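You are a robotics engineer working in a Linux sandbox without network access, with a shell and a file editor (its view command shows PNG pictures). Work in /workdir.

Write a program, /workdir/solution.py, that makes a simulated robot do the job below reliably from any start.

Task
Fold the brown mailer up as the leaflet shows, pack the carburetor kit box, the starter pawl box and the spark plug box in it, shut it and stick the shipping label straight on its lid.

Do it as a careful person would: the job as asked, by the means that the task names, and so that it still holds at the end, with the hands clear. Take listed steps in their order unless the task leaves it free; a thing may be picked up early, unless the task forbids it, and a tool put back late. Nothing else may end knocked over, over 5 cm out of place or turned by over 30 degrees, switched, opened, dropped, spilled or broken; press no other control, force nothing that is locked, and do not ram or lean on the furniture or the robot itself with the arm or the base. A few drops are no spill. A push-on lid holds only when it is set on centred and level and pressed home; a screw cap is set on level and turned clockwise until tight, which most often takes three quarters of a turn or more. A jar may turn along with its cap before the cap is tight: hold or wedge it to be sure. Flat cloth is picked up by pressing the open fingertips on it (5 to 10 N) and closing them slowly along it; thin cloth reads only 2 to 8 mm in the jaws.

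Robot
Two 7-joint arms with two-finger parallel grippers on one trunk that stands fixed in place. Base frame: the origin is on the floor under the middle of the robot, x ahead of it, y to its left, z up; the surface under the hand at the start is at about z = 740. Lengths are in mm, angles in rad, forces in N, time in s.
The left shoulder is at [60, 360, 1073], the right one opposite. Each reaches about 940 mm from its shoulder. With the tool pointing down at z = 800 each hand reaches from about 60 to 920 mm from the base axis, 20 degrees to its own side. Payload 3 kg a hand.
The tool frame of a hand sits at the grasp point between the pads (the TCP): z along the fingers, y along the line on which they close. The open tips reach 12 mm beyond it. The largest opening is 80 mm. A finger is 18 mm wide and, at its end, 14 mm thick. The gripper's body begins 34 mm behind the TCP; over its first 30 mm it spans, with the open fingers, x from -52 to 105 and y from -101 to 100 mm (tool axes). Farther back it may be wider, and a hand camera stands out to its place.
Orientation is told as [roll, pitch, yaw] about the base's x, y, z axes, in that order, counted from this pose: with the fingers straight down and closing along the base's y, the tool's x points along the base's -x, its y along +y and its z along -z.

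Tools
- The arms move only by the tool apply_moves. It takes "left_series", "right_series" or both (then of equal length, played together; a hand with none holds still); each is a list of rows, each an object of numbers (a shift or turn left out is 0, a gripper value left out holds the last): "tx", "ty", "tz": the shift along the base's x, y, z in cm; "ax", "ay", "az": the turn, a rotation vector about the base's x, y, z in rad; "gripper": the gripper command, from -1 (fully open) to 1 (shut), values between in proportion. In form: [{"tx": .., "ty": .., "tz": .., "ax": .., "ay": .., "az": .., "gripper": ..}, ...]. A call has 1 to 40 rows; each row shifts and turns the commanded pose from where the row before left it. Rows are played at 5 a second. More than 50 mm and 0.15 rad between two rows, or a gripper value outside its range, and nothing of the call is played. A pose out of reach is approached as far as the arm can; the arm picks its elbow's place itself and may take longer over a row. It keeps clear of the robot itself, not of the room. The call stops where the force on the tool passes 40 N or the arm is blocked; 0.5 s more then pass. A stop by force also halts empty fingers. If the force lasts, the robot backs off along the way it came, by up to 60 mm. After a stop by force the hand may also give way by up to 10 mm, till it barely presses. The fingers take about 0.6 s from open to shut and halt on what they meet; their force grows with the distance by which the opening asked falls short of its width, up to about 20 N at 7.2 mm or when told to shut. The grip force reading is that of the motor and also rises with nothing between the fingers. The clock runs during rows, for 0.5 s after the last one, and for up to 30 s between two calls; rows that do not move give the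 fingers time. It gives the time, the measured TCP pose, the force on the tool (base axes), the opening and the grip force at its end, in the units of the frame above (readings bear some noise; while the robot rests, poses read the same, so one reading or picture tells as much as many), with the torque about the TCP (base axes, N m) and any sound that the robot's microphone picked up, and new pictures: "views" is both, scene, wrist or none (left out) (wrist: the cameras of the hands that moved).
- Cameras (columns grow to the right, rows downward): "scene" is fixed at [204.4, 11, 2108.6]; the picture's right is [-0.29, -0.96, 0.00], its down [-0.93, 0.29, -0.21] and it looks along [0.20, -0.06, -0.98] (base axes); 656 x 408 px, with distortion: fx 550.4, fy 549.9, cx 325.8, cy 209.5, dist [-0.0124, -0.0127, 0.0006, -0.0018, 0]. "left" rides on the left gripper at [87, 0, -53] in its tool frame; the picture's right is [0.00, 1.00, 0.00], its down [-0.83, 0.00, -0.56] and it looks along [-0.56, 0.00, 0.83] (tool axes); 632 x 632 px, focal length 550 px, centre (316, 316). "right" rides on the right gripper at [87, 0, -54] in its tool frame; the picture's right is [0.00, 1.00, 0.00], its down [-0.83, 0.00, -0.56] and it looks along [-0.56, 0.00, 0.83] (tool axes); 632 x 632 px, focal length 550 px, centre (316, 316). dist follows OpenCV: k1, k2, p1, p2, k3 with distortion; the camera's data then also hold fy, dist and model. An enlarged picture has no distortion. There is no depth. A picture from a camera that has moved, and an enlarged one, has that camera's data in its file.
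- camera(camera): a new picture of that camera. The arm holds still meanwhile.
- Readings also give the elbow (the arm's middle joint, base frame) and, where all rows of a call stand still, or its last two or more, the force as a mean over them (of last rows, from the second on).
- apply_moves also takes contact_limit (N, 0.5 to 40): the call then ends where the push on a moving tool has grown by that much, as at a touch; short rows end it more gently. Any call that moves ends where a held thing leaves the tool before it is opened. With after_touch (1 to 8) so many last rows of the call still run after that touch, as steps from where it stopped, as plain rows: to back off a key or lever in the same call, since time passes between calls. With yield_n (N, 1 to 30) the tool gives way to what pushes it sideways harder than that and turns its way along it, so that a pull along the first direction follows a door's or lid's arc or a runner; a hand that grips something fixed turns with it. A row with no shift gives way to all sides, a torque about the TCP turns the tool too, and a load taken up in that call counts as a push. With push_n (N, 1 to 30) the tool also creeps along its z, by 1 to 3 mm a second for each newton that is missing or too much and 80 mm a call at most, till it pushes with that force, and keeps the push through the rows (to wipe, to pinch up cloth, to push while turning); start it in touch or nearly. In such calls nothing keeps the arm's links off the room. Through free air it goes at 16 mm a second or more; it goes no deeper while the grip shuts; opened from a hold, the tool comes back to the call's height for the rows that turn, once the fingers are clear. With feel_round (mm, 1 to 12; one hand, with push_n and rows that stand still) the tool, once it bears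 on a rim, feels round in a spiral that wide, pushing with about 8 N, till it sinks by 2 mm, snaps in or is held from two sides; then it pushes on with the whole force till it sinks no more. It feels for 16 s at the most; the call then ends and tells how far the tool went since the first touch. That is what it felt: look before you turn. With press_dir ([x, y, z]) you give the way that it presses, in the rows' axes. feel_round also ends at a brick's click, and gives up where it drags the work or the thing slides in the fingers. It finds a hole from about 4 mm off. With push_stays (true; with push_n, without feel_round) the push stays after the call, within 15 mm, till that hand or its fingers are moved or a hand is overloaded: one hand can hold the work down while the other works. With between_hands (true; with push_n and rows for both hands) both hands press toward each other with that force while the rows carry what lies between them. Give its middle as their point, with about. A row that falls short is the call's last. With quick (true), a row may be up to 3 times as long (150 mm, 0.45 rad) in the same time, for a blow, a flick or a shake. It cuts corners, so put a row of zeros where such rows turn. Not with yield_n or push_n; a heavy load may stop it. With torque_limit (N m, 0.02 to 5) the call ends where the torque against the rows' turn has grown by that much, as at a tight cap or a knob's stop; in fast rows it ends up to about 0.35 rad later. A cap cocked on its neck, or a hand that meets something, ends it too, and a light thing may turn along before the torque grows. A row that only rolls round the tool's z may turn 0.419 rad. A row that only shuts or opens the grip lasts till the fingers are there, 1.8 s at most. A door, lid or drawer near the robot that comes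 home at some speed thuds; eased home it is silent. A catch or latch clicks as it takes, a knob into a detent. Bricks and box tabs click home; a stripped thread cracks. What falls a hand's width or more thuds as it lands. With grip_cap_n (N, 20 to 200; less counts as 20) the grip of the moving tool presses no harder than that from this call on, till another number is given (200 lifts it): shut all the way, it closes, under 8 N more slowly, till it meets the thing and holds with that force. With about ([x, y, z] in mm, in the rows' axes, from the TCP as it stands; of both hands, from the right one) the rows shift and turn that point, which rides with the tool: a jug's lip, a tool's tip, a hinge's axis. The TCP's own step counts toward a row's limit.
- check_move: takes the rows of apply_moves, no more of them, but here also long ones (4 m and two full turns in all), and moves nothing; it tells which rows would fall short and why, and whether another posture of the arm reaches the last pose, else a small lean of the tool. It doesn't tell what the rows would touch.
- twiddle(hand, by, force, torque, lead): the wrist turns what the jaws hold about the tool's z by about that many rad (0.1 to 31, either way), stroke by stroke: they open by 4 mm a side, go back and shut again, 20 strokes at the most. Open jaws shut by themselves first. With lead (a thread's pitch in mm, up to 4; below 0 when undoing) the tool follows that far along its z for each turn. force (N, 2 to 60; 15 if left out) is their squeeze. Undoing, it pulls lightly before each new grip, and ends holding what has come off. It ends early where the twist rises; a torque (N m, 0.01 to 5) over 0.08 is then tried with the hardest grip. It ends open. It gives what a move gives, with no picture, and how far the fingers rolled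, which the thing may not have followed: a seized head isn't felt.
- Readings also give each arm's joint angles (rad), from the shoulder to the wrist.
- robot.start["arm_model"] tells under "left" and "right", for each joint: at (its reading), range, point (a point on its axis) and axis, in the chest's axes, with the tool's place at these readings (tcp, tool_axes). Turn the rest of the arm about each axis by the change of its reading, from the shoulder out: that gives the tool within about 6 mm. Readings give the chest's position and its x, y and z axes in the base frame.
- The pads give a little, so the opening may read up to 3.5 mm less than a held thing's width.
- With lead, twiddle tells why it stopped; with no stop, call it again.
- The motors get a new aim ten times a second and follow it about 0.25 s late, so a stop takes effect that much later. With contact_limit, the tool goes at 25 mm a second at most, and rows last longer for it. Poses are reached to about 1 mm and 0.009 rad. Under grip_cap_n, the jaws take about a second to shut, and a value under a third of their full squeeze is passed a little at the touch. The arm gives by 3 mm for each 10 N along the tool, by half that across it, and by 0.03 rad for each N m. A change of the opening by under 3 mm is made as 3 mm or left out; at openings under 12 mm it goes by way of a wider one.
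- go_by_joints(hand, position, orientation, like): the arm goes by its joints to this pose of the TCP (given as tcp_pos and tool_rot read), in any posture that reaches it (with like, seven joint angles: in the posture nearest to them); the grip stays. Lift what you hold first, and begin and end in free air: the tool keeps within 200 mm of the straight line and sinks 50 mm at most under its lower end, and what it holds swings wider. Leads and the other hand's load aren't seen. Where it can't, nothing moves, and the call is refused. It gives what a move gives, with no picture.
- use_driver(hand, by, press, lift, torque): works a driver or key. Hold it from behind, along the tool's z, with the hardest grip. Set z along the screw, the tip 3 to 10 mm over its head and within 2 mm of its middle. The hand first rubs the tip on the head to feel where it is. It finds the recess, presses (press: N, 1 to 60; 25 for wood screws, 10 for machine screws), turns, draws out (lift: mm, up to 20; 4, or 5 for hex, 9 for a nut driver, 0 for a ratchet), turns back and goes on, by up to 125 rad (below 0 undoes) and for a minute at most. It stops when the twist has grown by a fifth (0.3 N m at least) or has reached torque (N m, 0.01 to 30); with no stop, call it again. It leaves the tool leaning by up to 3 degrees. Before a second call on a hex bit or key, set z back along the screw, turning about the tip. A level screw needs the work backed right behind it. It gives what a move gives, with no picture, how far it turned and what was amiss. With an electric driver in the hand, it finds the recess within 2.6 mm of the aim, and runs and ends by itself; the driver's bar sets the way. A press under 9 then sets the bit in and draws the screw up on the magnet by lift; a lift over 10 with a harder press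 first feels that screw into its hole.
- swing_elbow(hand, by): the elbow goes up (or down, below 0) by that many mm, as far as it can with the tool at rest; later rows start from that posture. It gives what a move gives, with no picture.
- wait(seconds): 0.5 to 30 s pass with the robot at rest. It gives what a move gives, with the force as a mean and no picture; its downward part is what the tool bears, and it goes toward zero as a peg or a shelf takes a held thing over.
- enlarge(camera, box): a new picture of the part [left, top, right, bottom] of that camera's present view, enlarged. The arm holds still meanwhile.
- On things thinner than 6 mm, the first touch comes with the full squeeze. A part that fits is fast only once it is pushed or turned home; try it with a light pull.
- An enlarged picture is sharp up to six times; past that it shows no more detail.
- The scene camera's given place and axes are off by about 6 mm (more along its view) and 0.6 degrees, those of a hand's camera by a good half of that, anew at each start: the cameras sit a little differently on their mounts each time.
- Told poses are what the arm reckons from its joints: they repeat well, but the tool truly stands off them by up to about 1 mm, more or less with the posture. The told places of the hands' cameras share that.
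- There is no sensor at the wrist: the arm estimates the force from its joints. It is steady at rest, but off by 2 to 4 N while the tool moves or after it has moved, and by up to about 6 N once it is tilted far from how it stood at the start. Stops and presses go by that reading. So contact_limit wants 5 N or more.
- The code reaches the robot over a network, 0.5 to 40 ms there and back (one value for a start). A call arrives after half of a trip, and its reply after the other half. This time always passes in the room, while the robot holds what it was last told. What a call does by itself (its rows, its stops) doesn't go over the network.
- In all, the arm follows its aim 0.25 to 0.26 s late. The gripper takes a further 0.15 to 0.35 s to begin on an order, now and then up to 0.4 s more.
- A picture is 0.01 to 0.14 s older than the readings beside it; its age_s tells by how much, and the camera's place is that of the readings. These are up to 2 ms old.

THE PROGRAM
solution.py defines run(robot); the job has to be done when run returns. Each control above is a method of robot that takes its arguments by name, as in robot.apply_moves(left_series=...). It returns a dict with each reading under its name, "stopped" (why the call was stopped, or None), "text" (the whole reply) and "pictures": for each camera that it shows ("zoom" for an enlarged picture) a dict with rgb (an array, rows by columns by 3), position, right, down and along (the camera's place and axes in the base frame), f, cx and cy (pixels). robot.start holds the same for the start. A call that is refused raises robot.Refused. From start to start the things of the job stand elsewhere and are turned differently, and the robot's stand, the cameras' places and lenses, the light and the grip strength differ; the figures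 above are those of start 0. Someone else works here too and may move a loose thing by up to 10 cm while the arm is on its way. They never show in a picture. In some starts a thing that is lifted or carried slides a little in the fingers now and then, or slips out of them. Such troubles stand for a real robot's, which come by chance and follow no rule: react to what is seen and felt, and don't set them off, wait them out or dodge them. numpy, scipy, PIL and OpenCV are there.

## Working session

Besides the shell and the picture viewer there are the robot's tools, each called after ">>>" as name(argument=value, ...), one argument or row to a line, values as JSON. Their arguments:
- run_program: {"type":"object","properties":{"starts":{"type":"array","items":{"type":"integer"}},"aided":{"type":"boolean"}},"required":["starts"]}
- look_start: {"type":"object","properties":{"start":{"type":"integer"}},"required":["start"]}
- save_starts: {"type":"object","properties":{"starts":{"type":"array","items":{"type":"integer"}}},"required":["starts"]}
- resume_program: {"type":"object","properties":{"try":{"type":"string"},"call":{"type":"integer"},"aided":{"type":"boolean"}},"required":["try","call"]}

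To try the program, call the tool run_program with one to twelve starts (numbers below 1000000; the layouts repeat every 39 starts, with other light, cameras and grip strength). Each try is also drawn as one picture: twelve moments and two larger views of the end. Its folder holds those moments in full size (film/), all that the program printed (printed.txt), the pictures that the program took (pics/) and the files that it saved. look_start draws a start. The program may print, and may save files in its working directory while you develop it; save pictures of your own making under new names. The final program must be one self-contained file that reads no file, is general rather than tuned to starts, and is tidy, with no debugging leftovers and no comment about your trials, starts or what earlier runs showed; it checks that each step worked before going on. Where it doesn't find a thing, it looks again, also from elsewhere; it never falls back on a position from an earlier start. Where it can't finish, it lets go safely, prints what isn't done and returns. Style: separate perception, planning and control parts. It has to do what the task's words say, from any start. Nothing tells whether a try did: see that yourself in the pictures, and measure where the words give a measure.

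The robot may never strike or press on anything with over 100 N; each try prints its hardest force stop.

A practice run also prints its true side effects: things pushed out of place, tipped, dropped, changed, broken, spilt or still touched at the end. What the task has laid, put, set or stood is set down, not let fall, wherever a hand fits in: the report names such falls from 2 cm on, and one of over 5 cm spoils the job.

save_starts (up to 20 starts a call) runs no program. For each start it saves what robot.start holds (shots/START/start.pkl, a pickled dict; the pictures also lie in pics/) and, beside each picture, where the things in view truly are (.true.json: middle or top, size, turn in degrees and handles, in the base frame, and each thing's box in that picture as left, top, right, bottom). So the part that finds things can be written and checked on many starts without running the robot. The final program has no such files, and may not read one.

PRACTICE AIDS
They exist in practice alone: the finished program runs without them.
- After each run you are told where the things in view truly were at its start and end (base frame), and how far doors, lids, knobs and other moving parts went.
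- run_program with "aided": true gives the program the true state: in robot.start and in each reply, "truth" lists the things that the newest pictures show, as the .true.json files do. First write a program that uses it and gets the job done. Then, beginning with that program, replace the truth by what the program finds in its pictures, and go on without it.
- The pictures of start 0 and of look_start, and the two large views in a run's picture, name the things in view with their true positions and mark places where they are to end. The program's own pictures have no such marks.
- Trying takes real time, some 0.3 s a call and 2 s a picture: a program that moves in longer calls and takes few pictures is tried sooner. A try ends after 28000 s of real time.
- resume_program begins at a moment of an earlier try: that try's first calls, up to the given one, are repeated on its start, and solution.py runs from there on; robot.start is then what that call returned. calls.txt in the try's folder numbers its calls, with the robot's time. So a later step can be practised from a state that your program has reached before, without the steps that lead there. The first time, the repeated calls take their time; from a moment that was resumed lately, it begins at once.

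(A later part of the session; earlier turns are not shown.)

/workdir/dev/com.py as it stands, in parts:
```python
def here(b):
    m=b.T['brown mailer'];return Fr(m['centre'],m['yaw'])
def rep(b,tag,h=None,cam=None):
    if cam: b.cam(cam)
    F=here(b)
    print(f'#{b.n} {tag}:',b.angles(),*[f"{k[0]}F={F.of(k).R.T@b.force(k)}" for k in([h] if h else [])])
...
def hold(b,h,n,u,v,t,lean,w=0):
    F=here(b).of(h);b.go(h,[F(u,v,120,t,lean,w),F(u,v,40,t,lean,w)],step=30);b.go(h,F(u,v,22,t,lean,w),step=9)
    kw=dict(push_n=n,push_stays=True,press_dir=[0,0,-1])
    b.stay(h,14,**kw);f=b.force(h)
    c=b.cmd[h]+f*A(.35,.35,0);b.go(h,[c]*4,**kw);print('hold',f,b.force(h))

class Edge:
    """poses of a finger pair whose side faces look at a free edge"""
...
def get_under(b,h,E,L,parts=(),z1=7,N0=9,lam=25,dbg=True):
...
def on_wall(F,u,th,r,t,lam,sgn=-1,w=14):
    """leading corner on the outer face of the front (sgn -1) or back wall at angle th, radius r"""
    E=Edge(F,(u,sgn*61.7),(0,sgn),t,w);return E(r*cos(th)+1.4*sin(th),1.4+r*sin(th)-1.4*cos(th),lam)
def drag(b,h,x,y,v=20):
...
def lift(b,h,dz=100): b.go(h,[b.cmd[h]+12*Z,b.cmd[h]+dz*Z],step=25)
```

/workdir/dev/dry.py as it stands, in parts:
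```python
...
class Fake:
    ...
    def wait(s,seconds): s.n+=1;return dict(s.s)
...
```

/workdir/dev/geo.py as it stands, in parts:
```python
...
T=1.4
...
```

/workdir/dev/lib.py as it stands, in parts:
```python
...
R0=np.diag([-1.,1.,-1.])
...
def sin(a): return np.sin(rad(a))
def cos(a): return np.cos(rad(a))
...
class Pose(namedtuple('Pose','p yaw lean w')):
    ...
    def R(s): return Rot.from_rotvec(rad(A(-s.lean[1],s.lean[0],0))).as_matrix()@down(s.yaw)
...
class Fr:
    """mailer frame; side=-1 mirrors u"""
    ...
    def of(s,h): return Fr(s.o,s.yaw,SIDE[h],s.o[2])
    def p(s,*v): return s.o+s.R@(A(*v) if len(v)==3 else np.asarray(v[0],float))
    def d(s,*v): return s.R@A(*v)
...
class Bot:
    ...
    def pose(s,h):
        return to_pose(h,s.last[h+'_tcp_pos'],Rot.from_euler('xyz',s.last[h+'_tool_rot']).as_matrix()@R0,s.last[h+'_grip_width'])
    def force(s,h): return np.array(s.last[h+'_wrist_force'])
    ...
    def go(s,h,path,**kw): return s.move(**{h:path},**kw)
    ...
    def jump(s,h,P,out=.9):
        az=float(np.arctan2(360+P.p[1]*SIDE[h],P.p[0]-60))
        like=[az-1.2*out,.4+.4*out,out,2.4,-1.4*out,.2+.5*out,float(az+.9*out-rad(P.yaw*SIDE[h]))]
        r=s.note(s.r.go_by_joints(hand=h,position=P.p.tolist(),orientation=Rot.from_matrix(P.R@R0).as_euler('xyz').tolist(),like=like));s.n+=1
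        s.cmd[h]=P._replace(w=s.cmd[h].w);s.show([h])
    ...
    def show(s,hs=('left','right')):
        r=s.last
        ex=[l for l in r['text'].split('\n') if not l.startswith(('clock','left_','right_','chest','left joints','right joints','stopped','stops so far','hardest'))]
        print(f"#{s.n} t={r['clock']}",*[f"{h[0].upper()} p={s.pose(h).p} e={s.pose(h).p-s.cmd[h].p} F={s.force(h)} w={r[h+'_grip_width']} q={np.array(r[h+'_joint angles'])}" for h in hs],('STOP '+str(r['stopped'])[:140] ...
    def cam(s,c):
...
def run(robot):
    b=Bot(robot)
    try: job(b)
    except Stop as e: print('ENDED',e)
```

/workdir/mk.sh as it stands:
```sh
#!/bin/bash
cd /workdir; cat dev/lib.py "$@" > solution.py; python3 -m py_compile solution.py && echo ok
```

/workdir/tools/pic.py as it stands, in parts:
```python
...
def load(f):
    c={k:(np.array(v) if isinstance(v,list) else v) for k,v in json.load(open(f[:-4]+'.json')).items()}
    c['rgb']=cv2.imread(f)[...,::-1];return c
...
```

>>> run_program(
  starts=[24],
  aided=true,
)

```text
start 24: the program ran to its end; ended at 82 s after 35 calls; force stops 0; side effects: none; picture: runs/040_start24/film.png
truly, at the start (base frame, mm): brown mailer middle [501.0, -9.0, 741.0], turned -89.0 degrees; carburetor kit box middle [618.0, 336.0, 748.0], turned 94.0 degrees; brown mailer inside top [505.0, -9.0, 743.0], turned -89.0 degrees; starter pawl box middle [731.0, 319.0, 748.0], turned 43.0 degrees; spark plug box middle [448.0, 355.0, 751.0], turned -173.0 degrees; shipping label middle [490.0, -388.0, 815.0], turned -67.0 degrees; brown mailer right outer wall middle [504.0, -140.0, 741.0], turned to 0.0 degrees (shut 90.0, open 0.0); brown mailer right back ear middle [596.0, -130.0, 741.0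], turned to 0.0 degrees (shut 90.0, open 0.0); brown mailer right wall top middle [505.0, -176.0, 741.0], turned to 0.0 degrees (shut 90.0, open 0.0); brown mailer left inner wall middle [496.0, 193.0, 741.0], turned to 0.0 degrees (shut 90.0, open 0.0); brown mailer right inner wall middle [505.0, -211.0, 741.0], turned to 0.0 degrees (shut 90.0, open 0.0); brown mailer back wall middle [595.0, -7.0, 741.0], turned to -0.0 degrees (shut 90.0, open 0.0); brown mailer left wall top middle [497.0, 158.0, 741.0], turned to 0.0 degrees (shut 90.0, open 0.0); brown mailer right lid wing middle [691.0, -116.0, 741.0], turned to 0.0 degrees (shut 90.0, open 0.0); brown mailer front wall middle [407.0, -11.0, 741.0], turned to 0.0 degrees (shut 90.0, open 0.0); brown mailer left outer wall middle [498.0, 122.0, 741.0], turned to 0.0 degrees (shut 90.0, open 0.0)
truly, at the end (base frame, mm): brown mailer middle [441.0, 28.0, 757.0], turned -91.0 degrees; carburetor kit box middle [618.0, 336.0, 748.0], turned 94.0 degrees; brown mailer inside top [445.0, 28.0, 758.0], turned -91.0 degrees; starter pawl box middle [731.0, 319.0, 748.0], turned 43.0 degrees; spark plug box middle [448.0, 355.0, 751.0], turned -173.0 degrees; shipping label middle [490.0, -388.0, 815.0], turned -67.0 degrees; brown mailer left front ear middle [371.0, 152.0, 801.0], turned to 0.1 degrees (shut 90.0, open 0.0); brown mailer lid middle [625.0, 24.0, 742.0], turned to 0.3 degrees (shut 90.0, open 0.0); brown mailer front wall middle [367.0, 30.0, 802.0], turned to 50.2 degrees (shut 90.0, open 0.0); brown mailer back wall middle [533.0, 26.0, 742.0], turned to 14.2 degrees (shut 90.0, open 0.0); brown mailer left lid wing middle [629.0, 135.0, 742.0], turned to 0.2 degrees (shut 90.0, open 0.0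); brown mailer left outer wall middle [444.0, 159.0, 757.0], turned to 0.0 degrees (shut 90.0, open 0.0); brown mailer left wall top middle [445.0, 195.0, 757.0], turned to -0.0 degrees (shut 90.0, open 0.0); brown mailer left inner wall middle [445.0, 230.0, 757.0], turned to -0.0 degrees (shut 90.0, open 0.0); brown mailer left back ear middle [534.0, 148.0, 742.0], turned to 0.0 degrees (shut 90.0, open 0.0); brown mailer right lid wing middle [624.0, -87.0, 742.0], turned to 0.1 degrees (shut 90.0, open 0.0)
truly, parts that move: brown mailer right outer wall turns from 90 (shut) to 0 (open) degrees: 0 at the start, 0 to 0 on the way, 0 at the end; brown mailer right back ear turns from 90 (shut) to 0 (open) degrees: 0 at the start, 0 to 0 on the way, 0 at the end; brown mailer right wall top turns from 90 (shut) to 0 (open) degrees: 0 at the start, 0 to 0 on the way, 0 at the end; brown mailer left inner wall turns from 90 (shut) to 0 (open) degrees: 0 at the start, 0 to 0 on the way, -0 at the end; brown mailer right inner wall turns from 90 (shut) to 0 (open) degrees: 0 at the start, 0 to 0 on the way, 0 at the end; brown mailer back wall turns from 90 (shut) to 0 (open) degrees: -0 at the start, -0 to 34.3 on the way, 14.2 at the end; brown mailer left wall top turns from 90 (shut) to 0 (open) degrees: 0 at the start, 0 to 0 on the way, -0 at the end; brown mailer right lid wing turns from 90 (shut) to 0 (open) degrees: 0 at the start, 0 to 0.1 on the way, 0.1 at the end
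#8 t=16.4 L p=[318.9 131.5 882.1] e=[ 0.1  0.4 -0.1] F=[-0.9 -0.4 -0.1] w=0.0 q=[-1.1  1.4  1.6  2.8 -1.4  1.4 -1.5] 
#9 t=20.6 R p=[468.2 -94.4 891.7] e=[0.2 0.3 0.3] F=[-1.3 -1.7 -1.6] w=0.0 q=[-1.   1.2  1.5  2.3 -1.   1.1 -2. ] 
hold [-4.9 -5.6 19.6] [ 0.8  1.3 17.2]
   overhang [-9.1 20.7] [-8.9 20.6] N 10.6 Fz -1.3 [15.1] [440.0, 29.0, 745.0] [ 4.3 -0.4 17.4]
#18 105: Louter=1 front=103 | [440.0, 29.0, 741.0] -91.0 t0 lF=[ 0.2 -2.4  1.7]
#19 free: Louter=1 front=50 | [440.0, 29.0, 741.0] -91.0 t0
hold [-6.6 -4.6 17.8] [-0.9  1.4 16.9]
#26 135: back=19 front=63 lid=12 | [449.0, 28.0, 786.0] -91.0 t30 lF=[-1.  -5.5  2.1]
#27 140: back=25 front=64 lid=7 | [450.0, 28.0, 782.0] -91.0 t32 lF=[-0.9 -7.7  4.9]
#28 145: back=34 front=64 lid=1 | [451.0, 28.0, 777.0] -91.0 t35 lF=[ 1.1 -8.4  5.2]
#29 150: back=34 front=70 | [450.0, 28.0, 777.0] -91.0 t34 lF=[  3.  -14.   11.5]
#31 held: back=34 front=71 | [450.0, 28.0, 777.0] -91.0 t34 lF=[  2.7 -13.2  10.8]
#35 free: back=14 front=50 | [441.0, 28.0, 757.0] -91.0 t14
```

```bash
cd /workdir; python3 - <<'E'
s=open('/workdir/dev/com.py').read()
s=s.replace("E=Edge(F,(u,sgn*61.7),(0,sgn),t,w);return E(r*cos(th)+1.4*sin(th),1.4+r*sin(th)-1.4*cos(th),lam)",
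"E=Edge(F,(u,sgn*61.7),(0,sgn),t,w);n=1.4+max(0,18*sin(lam+th-180));return E(r*cos(th)+n*sin(th),1.4+r*sin(th)-n*cos(th),lam)")
open('/workdir/dev/com.py','w').write(s)
E
cat > dev/f1.py <<'E'
def front(b):
    F=here(b);L=F.of('left')
    b.jump('left',L(100,-120,130,180));b.jump('right',F(120,30,140,180,(15,15)))
    hold(b,'right',18,-30,33,180,(14,24));h='left';F=here(b).of(h)
    E=Edge(F,(32,-126.3),(0,-1),180);get_under(b,h,E,64.6,['front wall'])
    F=here(b).of(h);W=lambda th,r=56:on_wall(F,32,th,r,180,np.interp(th,(70,120),(30,44)))
    b.go(h,[W(th) for th in range(35,126,10)],step=6,views='wrist');rep(b,'125',h)
    for th in(135,140,145,150):
        b.go(h,W(th),step=3,views='wrist');rep(b,f'{th}',h)
    b.wait(12);rep(b,'held',h,'scene')
    b.go(h,[W(th,58) for th in(130,110,90,70)],step=10)
    b.go(h,[b.cmd[h]+F.d(0,-20,50),F(130,-110,150,180)],views='scene');lift(b,'right',150);rep(b,'free',None,'scene')
def job(b):
    front(b)
E
./mk.sh dev/com.py dev/f1.py
cat > tools/state.py <<'E'
import sys,pickle,json
"""python3 tools/state.py x y yaw -> /tmp/s.pkl (truth for dry runs)"""
t=json.load(open('/workdir/shots/24/pics/000_scene.true.json'));t=t['things'] if isinstance(t,dict) else t
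for x in t:
    if x['name']=='brown mailer':x['centre']=[float(sys.argv[1]),float(sys.argv[2]),741];x['yaw']=float(sys.argv[3])
pickle.dump({'truth':t},open('/tmp/s.pkl','wb'))
E
python3 tools/state.py 435 30 -90; python3 dev/dry.py 24 /tmp/s.pkl -q | cut -c1-220; head -9 runs/040_start24/calls.txt | tail -3
```

```text
ok
   DRY call 13: {'hands cam/blk': (27.2, 1)} [-0.3  1.3  1.1  1.9 -0.8  0.9 -2.1] [-0.3  0.7  1.   2.6 -2.2  1.1 -0.6]
   DRY call 14: {'hands cam/blk': (23.9, 1)} [-0.3  1.3  1.1  1.9 -0.8  0.9 -2.1] [-0.3  0.7  1.   2.6 -2.2  1.1 -0.6]
   DRY call 15: {'hands cam/blk': (20.5, 1)} [-0.3  1.3  1.1  1.9 -0.8  0.9 -2.1] [-0.3  0.7  1.   2.6 -2.2  1.1 -0.6]
dry done 21 calls {'right': [-0.45, 1.08, 1.34, 1.91, -0.64, 1.13, -2.02], 'left': [-1.39, 0.86, 1.83, 2.84, -1.09, 0.97, -1.74]}
7 12.3 s apply_moves
8 16.4 s go_by_joints
9 20.6 s go_by_joints
```

>>> resume_program(
  try="runs/040_start24",
  call=7,
  aided=true,
)

```text
start 24: the program ran to its end; ended at 67 s after 21 calls; force stops 0; side effects: none; picture: runs/041_start24/film.png
truly, at the start (base frame, mm): brown mailer middle [501.0, -9.0, 741.0], turned -89.0 degrees; carburetor kit box middle [618.0, 336.0, 748.0], turned 94.0 degrees; brown mailer inside top [505.0, -9.0, 743.0], turned -89.0 degrees; starter pawl box middle [731.0, 319.0, 748.0], turned 43.0 degrees; spark plug box middle [448.0, 355.0, 751.0], turned -173.0 degrees; shipping label middle [490.0, -388.0, 815.0], turned -67.0 degrees; brown mailer right outer wall middle [504.0, -140.0, 741.0], turned to 0.0 degrees (shut 90.0, open 0.0); brown mailer right back ear middle [596.0, -130.0, 741.0], turned to 0.0 degrees (shut 90.0, open 0.0); brown mailer right wall top middle [505.0, -176.0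, 741.0], turned to 0.0 degrees (shut 90.0, open 0.0); brown mailer left inner wall middle [496.0, 193.0, 741.0], turned to 0.0 degrees (shut 90.0, open 0.0); brown mailer right inner wall middle [505.0, -211.0, 741.0], turned to 0.0 degrees (shut 90.0, open 0.0); brown mailer back wall middle [595.0, -7.0, 741.0], turned to -0.0 degrees (shut 90.0, open 0.0); brown mailer left wall top middle [497.0, 158.0, 741.0], turned to 0.0 degrees (shut 90.0, open 0.0); brown mailer right lid wing middle [691.0, -116.0, 741.0], turned to 0.0 degrees (shut 90.0, open 0.0); brown mailer front wall middle [407.0, -11.0, 741.0], turned to 0.0 degrees (shut 90.0, open 0.0); brown mailer left outer wall middle [498.0, 122.0, 741.0], turned to 0.0 degrees (shut 90.0, open 0.0)
truly, at the end (base frame, mm): brown mailer middle [438.0, 30.0, 742.0], turned -92.0 degrees; carburetor kit box middle [618.0, 336.0, 748.0], turned 94.0 degrees; brown mailer inside top [442.0, 29.0, 743.0], turned -92.0 degrees; starter pawl box middle [731.0, 319.0, 748.0], turned 43.0 degrees; spark plug box middle [448.0, 355.0, 751.0], turned -173.0 degrees; shipping label middle [490.0, -388.0, 815.0], turned -67.0 degrees; brown mailer left front ear middle [375.0, 154.0, 772.0], turned to -6.8 degrees (shut 90.0, open 0.0); brown mailer front wall middle [374.0, 32.0, 774.0], turned to 84.9 degrees (shut 90.0, open 0.0); brown mailer back wall middle [532.0, 26.0, 742.0], turned to 0.0 degrees (shut 90.0, open 0.0); brown mailer left outer wall middle [443.0, 160.0, 742.0], turned to 0.0 degrees (shut 90.0, open 0.0); brown mailer left back ear middle [535.0, 149.0, 742.0], turned to 0.0 degrees (shut 90.0, open 0.0); brown mailer left wall top middle [444.0, 196.0, 742.0], turned to -0.0 degrees (shut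 90.0, open 0.0); brown mailer left inner wall middle [445.0, 232.0, 742.0], turned to -0.0 degrees (shut 90.0, open 0.0); brown mailer right front ear middle [367.0, -90.0, 772.0], turned to -6.8 degrees (shut 90.0, open 0.0); brown mailer lid middle [625.0, 23.0, 742.0], turned to -0.0 degrees (shut 90.0, open 0.0); brown mailer right outer wall middle [434.0, -101.0, 742.0], turned to 0.0 degrees (shut 90.0, open 0.0)
truly, parts that move: brown mailer right outer wall turns from 90 (shut) to 0 (open) degrees: 0 at the start, 0 to 0.2 on the way, 0 at the end; brown mailer right back ear turns from 90 (shut) to 0 (open) degrees: 0 at the start, 0 to 0 on the way, 0 at the end; brown mailer right wall top turns from 90 (shut) to 0 (open) degrees: 0 at the start, 0 to 0 on the way, 0 at the end; brown mailer left inner wall turns from 90 (shut) to 0 (open) degrees: 0 at the start, 0 to 0 on the way, -0 at the end; brown mailer right inner wall turns from 90 (shut) to 0 (open) degrees: 0 at the start, 0 to 0 on the way, 0 at the end; brown mailer back wall turns from 90 (shut) to 0 (open) degrees: -0 at the start, -0 to 0.4 on the way, 0 at the end; brown mailer left wall top turns from 90 (shut) to 0 (open) degrees: 0 at the start, 0 to 0 on the way, -0 at the end; brown mailer right lid wing turns from 90 (shut) to 0 (open) degrees: 0 at the start, 0 to 0 on the way, 0 at the end
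#1 t=16.4 L p=[318.8 130.7 882.2] e=[ 0.  -0.4  0. ] F=[-0.8 -0.2 -0.2] w=0.0 q=[-1.1  1.4  1.6  2.8 -1.4  1.4 -1.5] 
#2 t=20.6 R p=[468.4 -95.  891.3] e=[ 0.4 -0.3 -0.1] F=[-1.2 -2.  -1.7] w=0.0 q=[-1.   1.2  1.5  2.3 -1.   1.1 -2. ] 
hold [-4.  -4.4 17.5] [-0.5  1.7 17.6]
   overhang [-10.1  20.8] [-10.1  20.8] N 6.4 Fz -1.5 [23.7] [440.0, 30.0, 742.0] [ 2.9  0.4 17.8]
#11 125: front=123 | [440.0, 30.0, 741.0] -92.0 t0 lF=[-2.3 -2.2  1.8]
#12 135: front=133 | [440.0, 30.0, 741.0] -92.0 t0 lF=[-0.3 -1.1  1.4]
#13 140: Lfe=-2 front=136 | [440.0, 30.0, 741.0] -92.0 t0 lF=[ 1.2 -3.1  6.2]
#14 145: Lfe=-7 front=139 | [440.0, 30.0, 741.0] -92.0 t0 lF=[-1.9 -4.5  8.1]
#15 150: Lfe=-14 front=142 | [440.0, 30.0, 741.0] -92.0 t0 lF=[-0.1 -5.5 12.2]
#17 held: Lfe=-18 Rfe=-18 front=143 | [440.0, 30.0, 741.0] -92.0 t0 lF=[-0.7 -5.5  9.6]
#21 free: Lfe=-7 Rfe=-7 front=85 | [438.0, 30.0, 742.0] -92.0 t0
```

```bash
cd /workdir; cp dev/f1.py dev/front.py; python3 - <<'E'
s=open('/workdir/dev/front.py').read();s=s[:s.index('def job')];open('/workdir/dev/front.py','w').write(s)
E
cat > dev/f1.py <<'E'
def back(b):
    F=here(b);L=F.of('left');P=['back wall','lid','tuck flap']
    b.go('right',F(90,200,150,180));b.go('left',[L(130,-60,170,180),L(100,0,170,0,(10,0))])
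    hold(b,'left',18,-35,10,0,(10,0));h='right';F=here(b).of(h)
    E=Edge(F,(40,304),(0,1),180);R=242.3;get_under(b,h,E,R,P,lam=0)
    def arc(th,pre,gap,lam): return E(-pre*cos(th)-R*(1-cos(th)),(R-pre)*sin(th)-gap,lam)
    for ths in((10,15),(20,25),(30,40),(50,60,70,75)):
        b.go(h,[arc(th,np.interp(th,(15,40),(5,10)),8,np.interp(th,(30,70),(0,20))) for th in ths],step=10,views='wrist');rep(b,f'{ths}',h)
    b.wait(4)
    b.go(h,[arc(th,10,8,np.interp(th,(30,70),(0,20))) for th in(60,50,40)]+[arc(32,-25,-10,0)],step=15,views='scene');rep(b,'free')
    lift(b,'left',130);b.go('left',F.of('left')(200,0,130,90,(15,0),80));hold(b,'left',18,200,0,90,(15,0),80);rep(b,'held',None,'scene')
    F=here(b).of(h);E=Edge(F,(0,304),(0,1),180)
    b.go(h,[arc(28,-15,8,0)]+[arc(th,12,8,np.interp(th,(30,70),(0,20))) for th in range(35,106,10)],step=15,views='wrist');rep(b,'105',h,'scene')
    b.wait(4)
    W=Edge(F,(0,0),(0,1),180)
    b.go(h,[arc(th,12,8,20) for th in(90,75,60)]+[W(235,185,20),W(215,100,30),W(170,48,38)],step=15);rep(b,'free',h,'scene')
    W=lambda th,r=55:on_wall(F,0,th,r,180,np.interp(th,(90,140),(40,30)),1)
    b.go(h,[W(th) for th in range(70,131,10)],step=8,views='wrist');rep(b,'130',h)
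    for th in(140,145,150):
        b.go(h,W(th),step=3,views='wrist');rep(b,f'{th}',h)
    b.wait(12);rep(b,'held',h,'scene')
    b.go(h,[W(th) for th in(130,110,90,70)]+[W(70)+F.d(0,40,10),W(70)+F.d(0,70,90)],step=10);rep(b,'free',h,'scene')
def job(b):
    back(b)
E
./mk.sh dev/com.py dev/f1.py
cat >> dev/dry.py <<'E'
E
python3 - <<'E'
import pickle,sys
sys.path.insert(0,'/workdir/dev')
E
cat > tools/state.py <<'E'
"""dry-run start from a saved state: the program pickles b.last when DUMP is called"""
E
python3 - <<'E'
s=open('/workdir/dev/lib.py').read()
s=s.replace("    try: job(b)\n    except Stop as e: print('ENDED',e)","""    def dump(n):
        if b.dry:return
        import pickle;d={k:v for k,v in b.last.items() if k not in('pictures','arm_model')};d['truth']=[{**t} for t in b.T.values()];pickle.dump(d,open(n,'wb'))
    dump('first.pkl')
    try: job(b)
    except Stop as e: print('ENDED',e)
    dump('last.pkl')""")
open('/workdir/dev/lib.py','w').write(s)
import pickle,json,numpy as np
sys=__import__('sys');sys.path.insert(0,'/workdir/dev')
from lib import *
t=json.load(open('/workdir/shots/24/pics/000_scene.true.json'));t=t['things'] if isinstance(t,dict) else t
for x in t:
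    if x['name']=='brown mailer':x['centre']=[438,30,741];x['yaw']=-92
F=Fr((438,30),-92);d={'truth':t}
for h,P,q in(('left',F.of('left')(130,-110,150,180),[-1.39, 0.86, 1.83, 2.84, -1.09, 0.97, -1.74]),('right',F(-30,33,150,180,(14,24)),[-0.45, 1.08, 1.34, 1.91, -0.64, 1.13, -2.02])):
    d[h+'_tcp_pos']=P.p.tolist();d[h+'_tool_rot']=Rot.from_matrix(P.R@R0).as_euler('xyz').tolist();d[h+'_joint angles']=q;d[h+'_grip_width']=0
pickle.dump(d,open('/tmp/s.pkl','wb'))
E
./mk.sh dev/com.py dev/f1.py;python3 dev/dry.py 24 /tmp/s.pkl -q | cut -c1-220; tail -2 runs/041_start24/calls.txt
```

```text
ok
ok
   DRY call 27: {'right reach': (-0.03, 24)} [ 0.4  1.5  0.3  0.3  0.   1.9 -2.6] [-0.9  0.6  0.8  2.6 -1.   0.2 -0.7]
   DRY call 29: {'right j4': (0.0, 1), 'right reach': (-0.85, 23), 'right j2': (0.0, 3)} [ 0.6  1.7  0.   0.1  0.5  2.6 -2.2] [-0.9  0.6  0.8  2.6 -1.   0.2 -0.7]
   DRY call 30: {'right reach': (-0.88, 3), 'right j2': (0.0, 0)} [ 0.6  1.7 -0.   0.1  0.6  2.5 -2.1] [-0.9  0.6  0.8  2.6 -1.   0.2 -0.7]
   DRY call 31: {'right reach': (-0.88, 1), 'right j2': (0.0, 0)} [ 0.5  1.7 -0.   0.1  0.6  2.5 -2.1] [-0.9  0.6  0.8  2.6 -1.   0.2 -0.7]
   DRY call 32: {'right reach': (-0.89, 1), 'right j2': (0.0, 0)} [ 0.5  1.7 -0.1  0.1  0.6  2.5 -2.1] [-0.9  0.6  0.8  2.6 -1.   0.2 -0.7]
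   DRY call 35: {'right reach': (-0.86, 0), 'right j2': (0.0, 0), 'right j4': (0.0, 18)} [ 0.5  1.5 -0.2  0.1  0.6  2.2 -2.5] [-0.9  0.6  0.8  2.6 -1.   0.2 -0.7]
dry done 36 calls {'right': [0.49, 1.53, -0.21, 0.1, 0.61, 2.17, -2.5], 'left': [-0.87, 0.63, 0.84, 2.61, -1.01, 0.23, -0.74]}
27 66.7 s apply_moves
28 66.7 s camera
```

```bash
cd /workdir && ls && ls dev runs | head -100 && cat mk.sh && cat dev/lib.py
```

```text
__pycache__
dev
mk.sh
pics
runs
shots
solution.py
start0
tools
v
dev:
com.py
dry.py
e1.py
e2.py
e3.py
f1.py
front.py
geo.py
lib.py
lib_old.py

runs:
002_start1
004_start4
005_start4
006_start24
007_start24
008_start24
009_start24
010_start24
011_start24
012_start24
013_start24
014_start24
015_start24
016_start24
017_start24
018_start24
019_start24
020_start24
021_start24
022_start24
023_start24
024_start24
025_start24
026_start24
027_start24
028_start24
029_start24
030_start24
031_start24
032_start24
033_start24
034_start24
035_start24
036_start24
037_start24
038_start24
039_start24
040_start24
041_start24
#!/bin/bash
cd /workdir; cat dev/lib.py "$@" > solution.py; python3 -m py_compile solution.py && echo ok
import numpy as np, cv2
from collections import namedtuple
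from scipy.spatial.transform import Rotation as Rot
np.set_printoptions(precision=1,suppress=True,linewidth=200)
R0=np.diag([-1.,1.,-1.])
Z=np.array([0,0,1.]);X=np.array([1.,0,0]);Y=np.array([0,1.,0])
rad=np.radians;deg=np.degrees
TIP=12.2
def A(*v): return np.array(v,float)
def sin(a): return np.sin(rad(a))
def cos(a): return np.cos(rad(a))
def unit(v): v=np.asarray(v,float); return v/np.linalg.norm(v)
def rot(axis,d): return Rot.from_rotvec(unit(axis)*rad(d)).as_matrix()
def down(yaw=0): return rot(Z,yaw)@R0
SIDE={'right':1,'left':-1};OTHER={'left':'right','right':'left'}
class Pose(namedtuple('Pose','p yaw lean w')):
    @property
    def R(s): return Rot.from_rotvec(rad(A(-s.lean[1],s.lean[0],0))).as_matrix()@down(s.yaw)
    def __add__(s,d): return s._replace(p=s.p+d)
    def __sub__(s,d): return s._replace(p=s.p-d)
    def grip(s,w): return s._replace(w=w)
    def mix(s,o,f): return Pose(s.p+(o.p-s.p)*f,s.yaw+(o.yaw-s.yaw)*f,s.lean+(o.lean-s.lean)*f,o.w)
def to_pose(h,p,R,w):
    up=-R[:,2];n=np.hypot(*up[:2]);lean=up[:2]/max(n,1e-9)*deg(np.arctan2(n,up[2]))
    Q=Rot.from_rotvec(rad(A(-lean[1],lean[0],0))).as_matrix().T@R@R0;yaw=deg(np.arctan2(Q[1,0],Q[0,0]));c=70*SIDE[h]
    return Pose(np.array(p,float),(yaw-c+180)%360-180+c,lean,w)
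class Fr:
    """mailer frame; side=-1 mirrors u"""
    def __init__(s,o,yaw,side=1,z0=740): s.o=A(o[0],o[1],z0);s.yaw=yaw;s.side=side;s.R=rot(Z,yaw)@np.diag([side,1.,1.])
    def of(s,h): return Fr(s.o,s.yaw,SIDE[h],s.o[2])
    def p(s,*v): return s.o+s.R@(A(*v) if len(v)==3 else np.asarray(v[0],float))
    def d(s,*v): return s.R@A(*v)
    def inv(s,p): return s.R.T@(p-s.o)
    def __call__(s,u,v,z,t=0,lean=(0,0),w=0,at=(0,0,TIP)):
        P=Pose(s.p(u,v,z),s.yaw+90+s.side*t,s.d(*lean,0)[:2],w)
        return P+(-P.R@(A(*at)*A(1,s.side,1)))
class Bot:
    def __init__(s,robot):
        s.r=robot;s.last=robot.start;s.n=0;s.T={};s.dry=type(robot).__name__=='Fake';s.note(robot.start)
        s.cmd={h:s.pose(h)._replace(w=None) for h in SIDE}
    def note(s,r):
        s.last={**s.last,**r}
        for t in r.get('truth') or []: s.T[t['name'].replace('brown mailer ','')]=t
        return r
    def pose(s,h):
        return to_pose(h,s.last[h+'_tcp_pos'],Rot.from_euler('xyz',s.last[h+'_tool_rot']).as_matrix()@R0,s.last[h+'_grip_width'])
    def force(s,h): return np.array(s.last[h+'_wrist_force'])
    def move(s,left=None,right=None,step=40,turn=8,v=0,**kw):
        W={h:([w] if isinstance(w,Pose) else w) for h,w in(('left',left),('right',right)) if w is not None}
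        n=max(len(w) for w in W.values());tr={h:[s.cmd[h]] for h in W}
        for i in range(n):
            seg={h:(tr[h][-1],w[min(i,len(w)-1)]) for h,w in W.items()}
            k=max(max(1,np.ceil(np.linalg.norm(b.p-a.p)/step-1e-6),np.ceil((abs(b.yaw-a.yaw)**2+np.sum((b.lean-a.lean)**2))**.5/turn-1e-6)) for a,b in seg.values())
            for h,(a,b) in seg.items(): tr[h]+=[a.mix(b,(j+1)/k) for j in range(int(k))]
        def row(a,b):
            r=dict(zip(('tx','ty','tz','ax','ay','az'),map(float,np.r_[(b.p-a.p)/10,Rot.from_matrix(b.R@a.R.T).as_rotvec()])))
            if b.w is not None: r['gripper']=float(np.clip(1-b.w/40,-1,1))
            return r
        rows={h:[row(a,b) for a,b in zip(t,t[1:])] for h,t in tr.items()}
        N=len(next(iter(rows.values())));views=kw.pop('views',None)
        for a in range(0,N,40):
            k2=dict(kw)
            if views and a+40>=N:k2['views']=views
            r=s.note(s.r.apply_moves(**{h+'_series':rows[h][a:a+40] for h in rows},**k2));s.n+=1
            for h in rows: s.cmd[h]=tr[h][min(a+40,N)]
            bad=r['stopped'] or 'out of reach' in r['text']
            if v or (bad and 'contact_limit' not in kw):s.show(W)
            if bad or any(k in kw for k in('push_n','yield_n')):
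                for h in rows:s.cmd[h]=s.pose(h)._replace(w=s.cmd[h].w)
            if bad:
                if 'contact_limit' not in kw: raise Stop(str(r['stopped']))
                break
        return r
    def go(s,h,path,**kw): return s.move(**{h:path},**kw)
    def stay(s,h,n,**kw): return s.go(h,[s.cmd[h]]*n,**kw)
    def jump(s,h,P,out=.9):
        az=float(np.arctan2(360+P.p[1]*SIDE[h],P.p[0]-60))
        like=[az-1.2*out,.4+.4*out,out,2.4,-1.4*out,.2+.5*out,float(az+.9*out-rad(P.yaw*SIDE[h]))]
        r=s.note(s.r.go_by_joints(hand=h,position=P.p.tolist(),orientation=Rot.from_matrix(P.R@R0).as_euler('xyz').tolist(),like=like));s.n+=1
        s.cmd[h]=P._replace(w=s.cmd[h].w);s.show([h])
    def wait(s,t): s.n+=1;return s.note(s.r.wait(seconds=t))
    def show(s,hs=('left','right')):
        r=s.last
        ex=[l for l in r['text'].split('\n') if not l.startswith(('clock','left_','right_','chest','left joints','right joints','stopped','stops so far','hardest'))]
        print(f"#{s.n} t={r['clock']}",*[f"{h[0].upper()} p={s.pose(h).p} e={s.pose(h).p-s.cmd[h].p} F={s.force(h)} w={r[h+'_grip_width']} q={np.array(r[h+'_joint angles'])}" for h in hs],('STOP '+str(r['stopped'])[:140]) if r['stopped'] else '',*[e[:200] for e in ex])
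    def cam(s,c):
        s.n+=1;return s.note(s.r.camera(camera=c))['pictures'][c]
    def zoom(s,c,box):
        s.n+=1;return s.note(s.r.enlarge(camera=c,box=[int(b) for b in box]))['pictures']['zoom']
    def ang(s,*names):
        T={t['name'].replace('brown mailer ',''):t for t in s.last.get('truth') or []}
        return [T.get(n,{}).get('now') for n in names]
    def angles(s):
        T={t['name'].replace('brown mailer ',''):t for t in s.last.get('truth') or []}
        sh=lambda n:n.replace('left ','L').replace('right ','R').replace(' wall','').replace('wall ','').replace('front ear','fe').replace('back ear','be').replace('lid wing','wg').replace(' flap','')
        m=T.get('brown mailer',{})
        return ' '.join(f"{sh(n)}={T[n]['now']:.0f}" for n in sorted(T,key=sh) if abs(T[n].get('now',0))>=.5)+f" | {m.get('centre')} {m.get('yaw')} t{m.get('tilt')}"
class Stop(Exception): pass
def project(c,P):
    P=np.asarray(P,float)-c['position'];z=P@np.array(c['along']);x=P@np.array(c['right'])/z;y=P@np.array(c['down'])/z
    if 'dist' in c:
        k1,k2,p1,p2,k3=c['dist'];r2=x*x+y*y;q=1+r2*(k1+r2*(k2+r2*k3))
        x,y=x*q+2*p1*x*y+p2*(r2+2*x*x),y*q+p1*(r2+2*y*y)+2*p2*x*y
    return np.stack([c['cx']+c['f']*x,c['cy']+c.get('fy',c['f'])*y],-1)
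def run(robot):
    b=Bot(robot)
    def dump(n):
        if b.dry:return
        import pickle;d={k:v for k,v in b.last.items() if k not in('pictures','arm_model')};d['truth']=[{**t} for t in b.T.values()];pickle.dump(d,open(n,'wb'))
    dump('first.pkl')
    try: job(b)
    except Stop as e: print('ENDED',e)
    dump('last.pkl')
```

```bash
cd /workdir && cat dev/com.py && cat dev/front.py && cat dev/f1.py
```

```text
def here(b):
    m=b.T['brown mailer'];return Fr(m['centre'],m['yaw'])
def rep(b,tag,h=None,cam=None):
    if cam: b.cam(cam)
    F=here(b)
    print(f'#{b.n} {tag}:',b.angles(),*[f"{k[0]}F={F.of(k).R.T@b.force(k)}" for k in([h] if h else [])])
def park(b,h):
    F=here(b).of(h);b.go(h,[b.cmd[h]+F.d(0,0,12),b.cmd[h]+F.d(110,0,80),F(260,-40,200,45)])
def hold(b,h,n,u,v,t,lean,w=0):
    F=here(b).of(h);b.go(h,[F(u,v,120,t,lean,w),F(u,v,40,t,lean,w)],step=30);b.go(h,F(u,v,22,t,lean,w),step=9)
    kw=dict(push_n=n,push_stays=True,press_dir=[0,0,-1])
    b.stay(h,14,**kw);f=b.force(h)
    c=b.cmd[h]+f*A(.35,.35,0);b.go(h,[c]*4,**kw);print('hold',f,b.force(h))

class Edge:
    """poses of a finger pair whose side faces look at a free edge"""
    def __init__(s,F,pt,out,t,w=14):
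        s.F,s.pt,s.out,s.t,s.w=F,A(*pt),A(*out),t,w;s.al=A(-out[1],out[0]);s.o3=F.d(*out,0);s.a3=F.d(*s.al,0);s.half=w/2+13.3
    def corner(s,R,k): return R@A(-9*np.sign(R[:,0]@s.o3),k*s.half*np.sign(R[:,1]@s.a3),TIP)
    def __call__(s,d,z,lam=0,k=0,roll=0,sw=0):
        P=s.F(0,0,0,s.t+sw,s.out*lam+s.al*roll,s.w)
        return P._replace(p=s.F.p(*(s.pt+s.out*d+s.al*k*s.half),z)-s.corner(P.R,k))
    def where(s,P,k=0):
        q=s.F.inv(P.p+s.corner(P.R,k));return A((q[:2]-s.pt)@s.out,q[2])
def get_under(b,h,E,L,parts=(),z1=7,N0=9,lam=25,dbg=True):
    def pr(tag):
        if dbg: print('  ',tag,E.where(b.pose(h),1),E.where(b.pose(h),-1),f'N {b.force(h)@E.o3:.1f} Fz {b.force(h)[2]:.1f}',b.ang(*parts),b.T['brown mailer']['centre'],b.force(OTHER[h]))
    sw=deg(1.25/E.half);m=lambda d,z:E(d,z,0,1,0,sw)
    b.go(h,[E(14,70),E(14,30)],step=30);b.go(h,E(9,10),step=7)
    r=b.go(h,E(8,-8),step=2.5,contact_limit=5);z0=E.where(b.pose(h))[1]
    def on(H,gap,f,pre): return E(pre-(L-np.sqrt(L*L-H*H))-gap*np.tan(rad(lam*f)),H-gap,lam*f)
    if not r['stopped']:
        b.go(h,[on(0,8,.5,4),on(0,8,.6,-3),on(12,8,.8,-4),on(20,8,1,-4),on(30,9,1,-3)],step=3,turn=3,views='wrist');pr('overhang');return
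    b.go(h,[m(8,z0+2.5),m(4,z0+1.5)],step=3);c=A(0,0,z0+1.5-E.where(b.pose(h),1)[1]);zt=z0+.4
    f0=b.force(h)@E.o3;d=-2.
    for i in range(6):
        b.go(h,m(d,zt)+c,step=4);N=b.force(h)@E.o3-f0;c[2]+=np.clip(zt-E.where(b.pose(h),1)[1],-1,1)
        if N>N0-1.5 or b.dry and i:break
        d-=np.clip((N0-N)*.5,1,3)
    pr(f'caught {d:.1f} f0 {f0:.1f}');c[2]=z0
    roll=-deg(np.arcsin((z1-1)/E.half/2));d-=.5
    b.go(h,[E(d,z1,0,1,roll,sw)+c,E(d,z1,0,1,roll,0)+c,E(d,1,0,-1,roll,-sw)+c],step=2.5,turn=2,views='wrist');pr('stepped')
    b.go(h,[on(12,6,.3,d)+c,on(20,8,.8,d*.9)+c,on(30,9,1,d*.7)+c],step=3,turn=3,views='wrist');pr('ramp')
    return b.force(h)@E.o3-f0
def on_wall(F,u,th,r,t,lam,sgn=-1,w=14):
    """leading corner on the outer face of the front (sgn -1) or back wall at angle th, radius r"""
    E=Edge(F,(u,sgn*61.7),(0,sgn),t,w);n=1.4+max(0,18*sin(lam+th-180));return E(r*cos(th)+n*sin(th),1.4+r*sin(th)-n*cos(th),lam)
def drag(b,h,x,y,v=20):
    F=here(b).of(h);d=(A(x,y,740)-F.o)*1.03;b.go(h,[F(0,v,120,0,(10,0)),F(0,v,40,0,(10,0))],step=30);b.go(h,F(0,v,20,0,(10,0)),step=9)
    b.stay(h,10,push_n=8,press_dir=[0,0,-1])
    b.go(h,b.cmd[h]+d,step=12,push_n=8,press_dir=[0,0,-1]);b.go(h,b.cmd[h]+100*Z,step=25,views='wrist')
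    if b.dry:
        for t in b.r.s['truth']:
            if t['name']=='brown mailer':t['centre']=[x,y,741]
        b.note(b.r.s)
def lift(b,h,dz=100): b.go(h,[b.cmd[h]+12*Z,b.cmd[h]+dz*Z],step=25)
def front(b):
    F=here(b);L=F.of('left')
    b.jump('left',L(100,-120,130,180));b.jump('right',F(120,30,140,180,(15,15)))
    hold(b,'right',18,-30,33,180,(14,24));h='left';F=here(b).of(h)
    E=Edge(F,(32,-126.3),(0,-1),180);get_under(b,h,E,64.6,['front wall'])
    F=here(b).of(h);W=lambda th,r=56:on_wall(F,32,th,r,180,np.interp(th,(70,120),(30,44)))
    b.go(h,[W(th) for th in range(35,126,10)],step=6,views='wrist');rep(b,'125',h)
    for th in(135,140,145,150):
        b.go(h,W(th),step=3,views='wrist');rep(b,f'{th}',h)
    b.wait(12);rep(b,'held',h,'scene')
    b.go(h,[W(th,58) for th in(130,110,90,70)],step=10)
    b.go(h,[b.cmd[h]+F.d(0,-20,50),F(130,-110,150,180)],views='scene');lift(b,'right',150);rep(b,'free',None,'scene')
def back(b):
    F=here(b);L=F.of('left');P=['back wall','lid','tuck flap']
    b.go('right',F(90,200,150,180));b.go('left',[L(130,-60,170,180),L(100,0,170,0,(10,0))])
    hold(b,'left',18,-35,10,0,(10,0));h='right';F=here(b).of(h)
    E=Edge(F,(40,304),(0,1),180);R=242.3;get_under(b,h,E,R,P,lam=0)
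    def arc(th,pre,gap,lam): return E(-pre*cos(th)-R*(1-cos(th)),(R-pre)*sin(th)-gap,lam)
    for ths in((10,15),(20,25),(30,40),(50,60,70,75)):
        b.go(h,[arc(th,np.interp(th,(15,40),(5,10)),8,np.interp(th,(30,70),(0,20))) for th in ths],step=10,views='wrist');rep(b,f'{ths}',h)
    b.wait(4)
    b.go(h,[arc(th,10,8,np.interp(th,(30,70),(0,20))) for th in(60,50,40)]+[arc(32,-25,-10,0)],step=15,views='scene');rep(b,'free')
    lift(b,'left',130);b.go('left',F.of('left')(200,0,130,90,(15,0),80));hold(b,'left',18,200,0,90,(15,0),80);rep(b,'held',None,'scene')
    F=here(b).of(h);E=Edge(F,(0,304),(0,1),180)
    b.go(h,[arc(28,-15,8,0)]+[arc(th,12,8,np.interp(th,(30,70),(0,20))) for th in range(35,106,10)],step=15,views='wrist');rep(b,'105',h,'scene')
    b.wait(4)
    W=Edge(F,(0,0),(0,1),180)
    b.go(h,[arc(th,12,8,20) for th in(90,75,60)]+[W(235,185,20),W(215,100,30),W(170,48,38)],step=15);rep(b,'free',h,'scene')
    W=lambda th,r=55:on_wall(F,0,th,r,180,np.interp(th,(90,140),(40,30)),1)
    b.go(h,[W(th) for th in range(70,131,10)],step=8,views='wrist');rep(b,'130',h)
    for th in(140,145,150):
        b.go(h,W(th),step=3,views='wrist');rep(b,f'{th}',h)
    b.wait(12);rep(b,'held',h,'scene')
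    b.go(h,[W(th) for th in(130,110,90,70)]+[W(70)+F.d(0,40,10),W(70)+F.d(0,70,90)],step=10);rep(b,'free',h,'scene')
def job(b):
    back(b)
```

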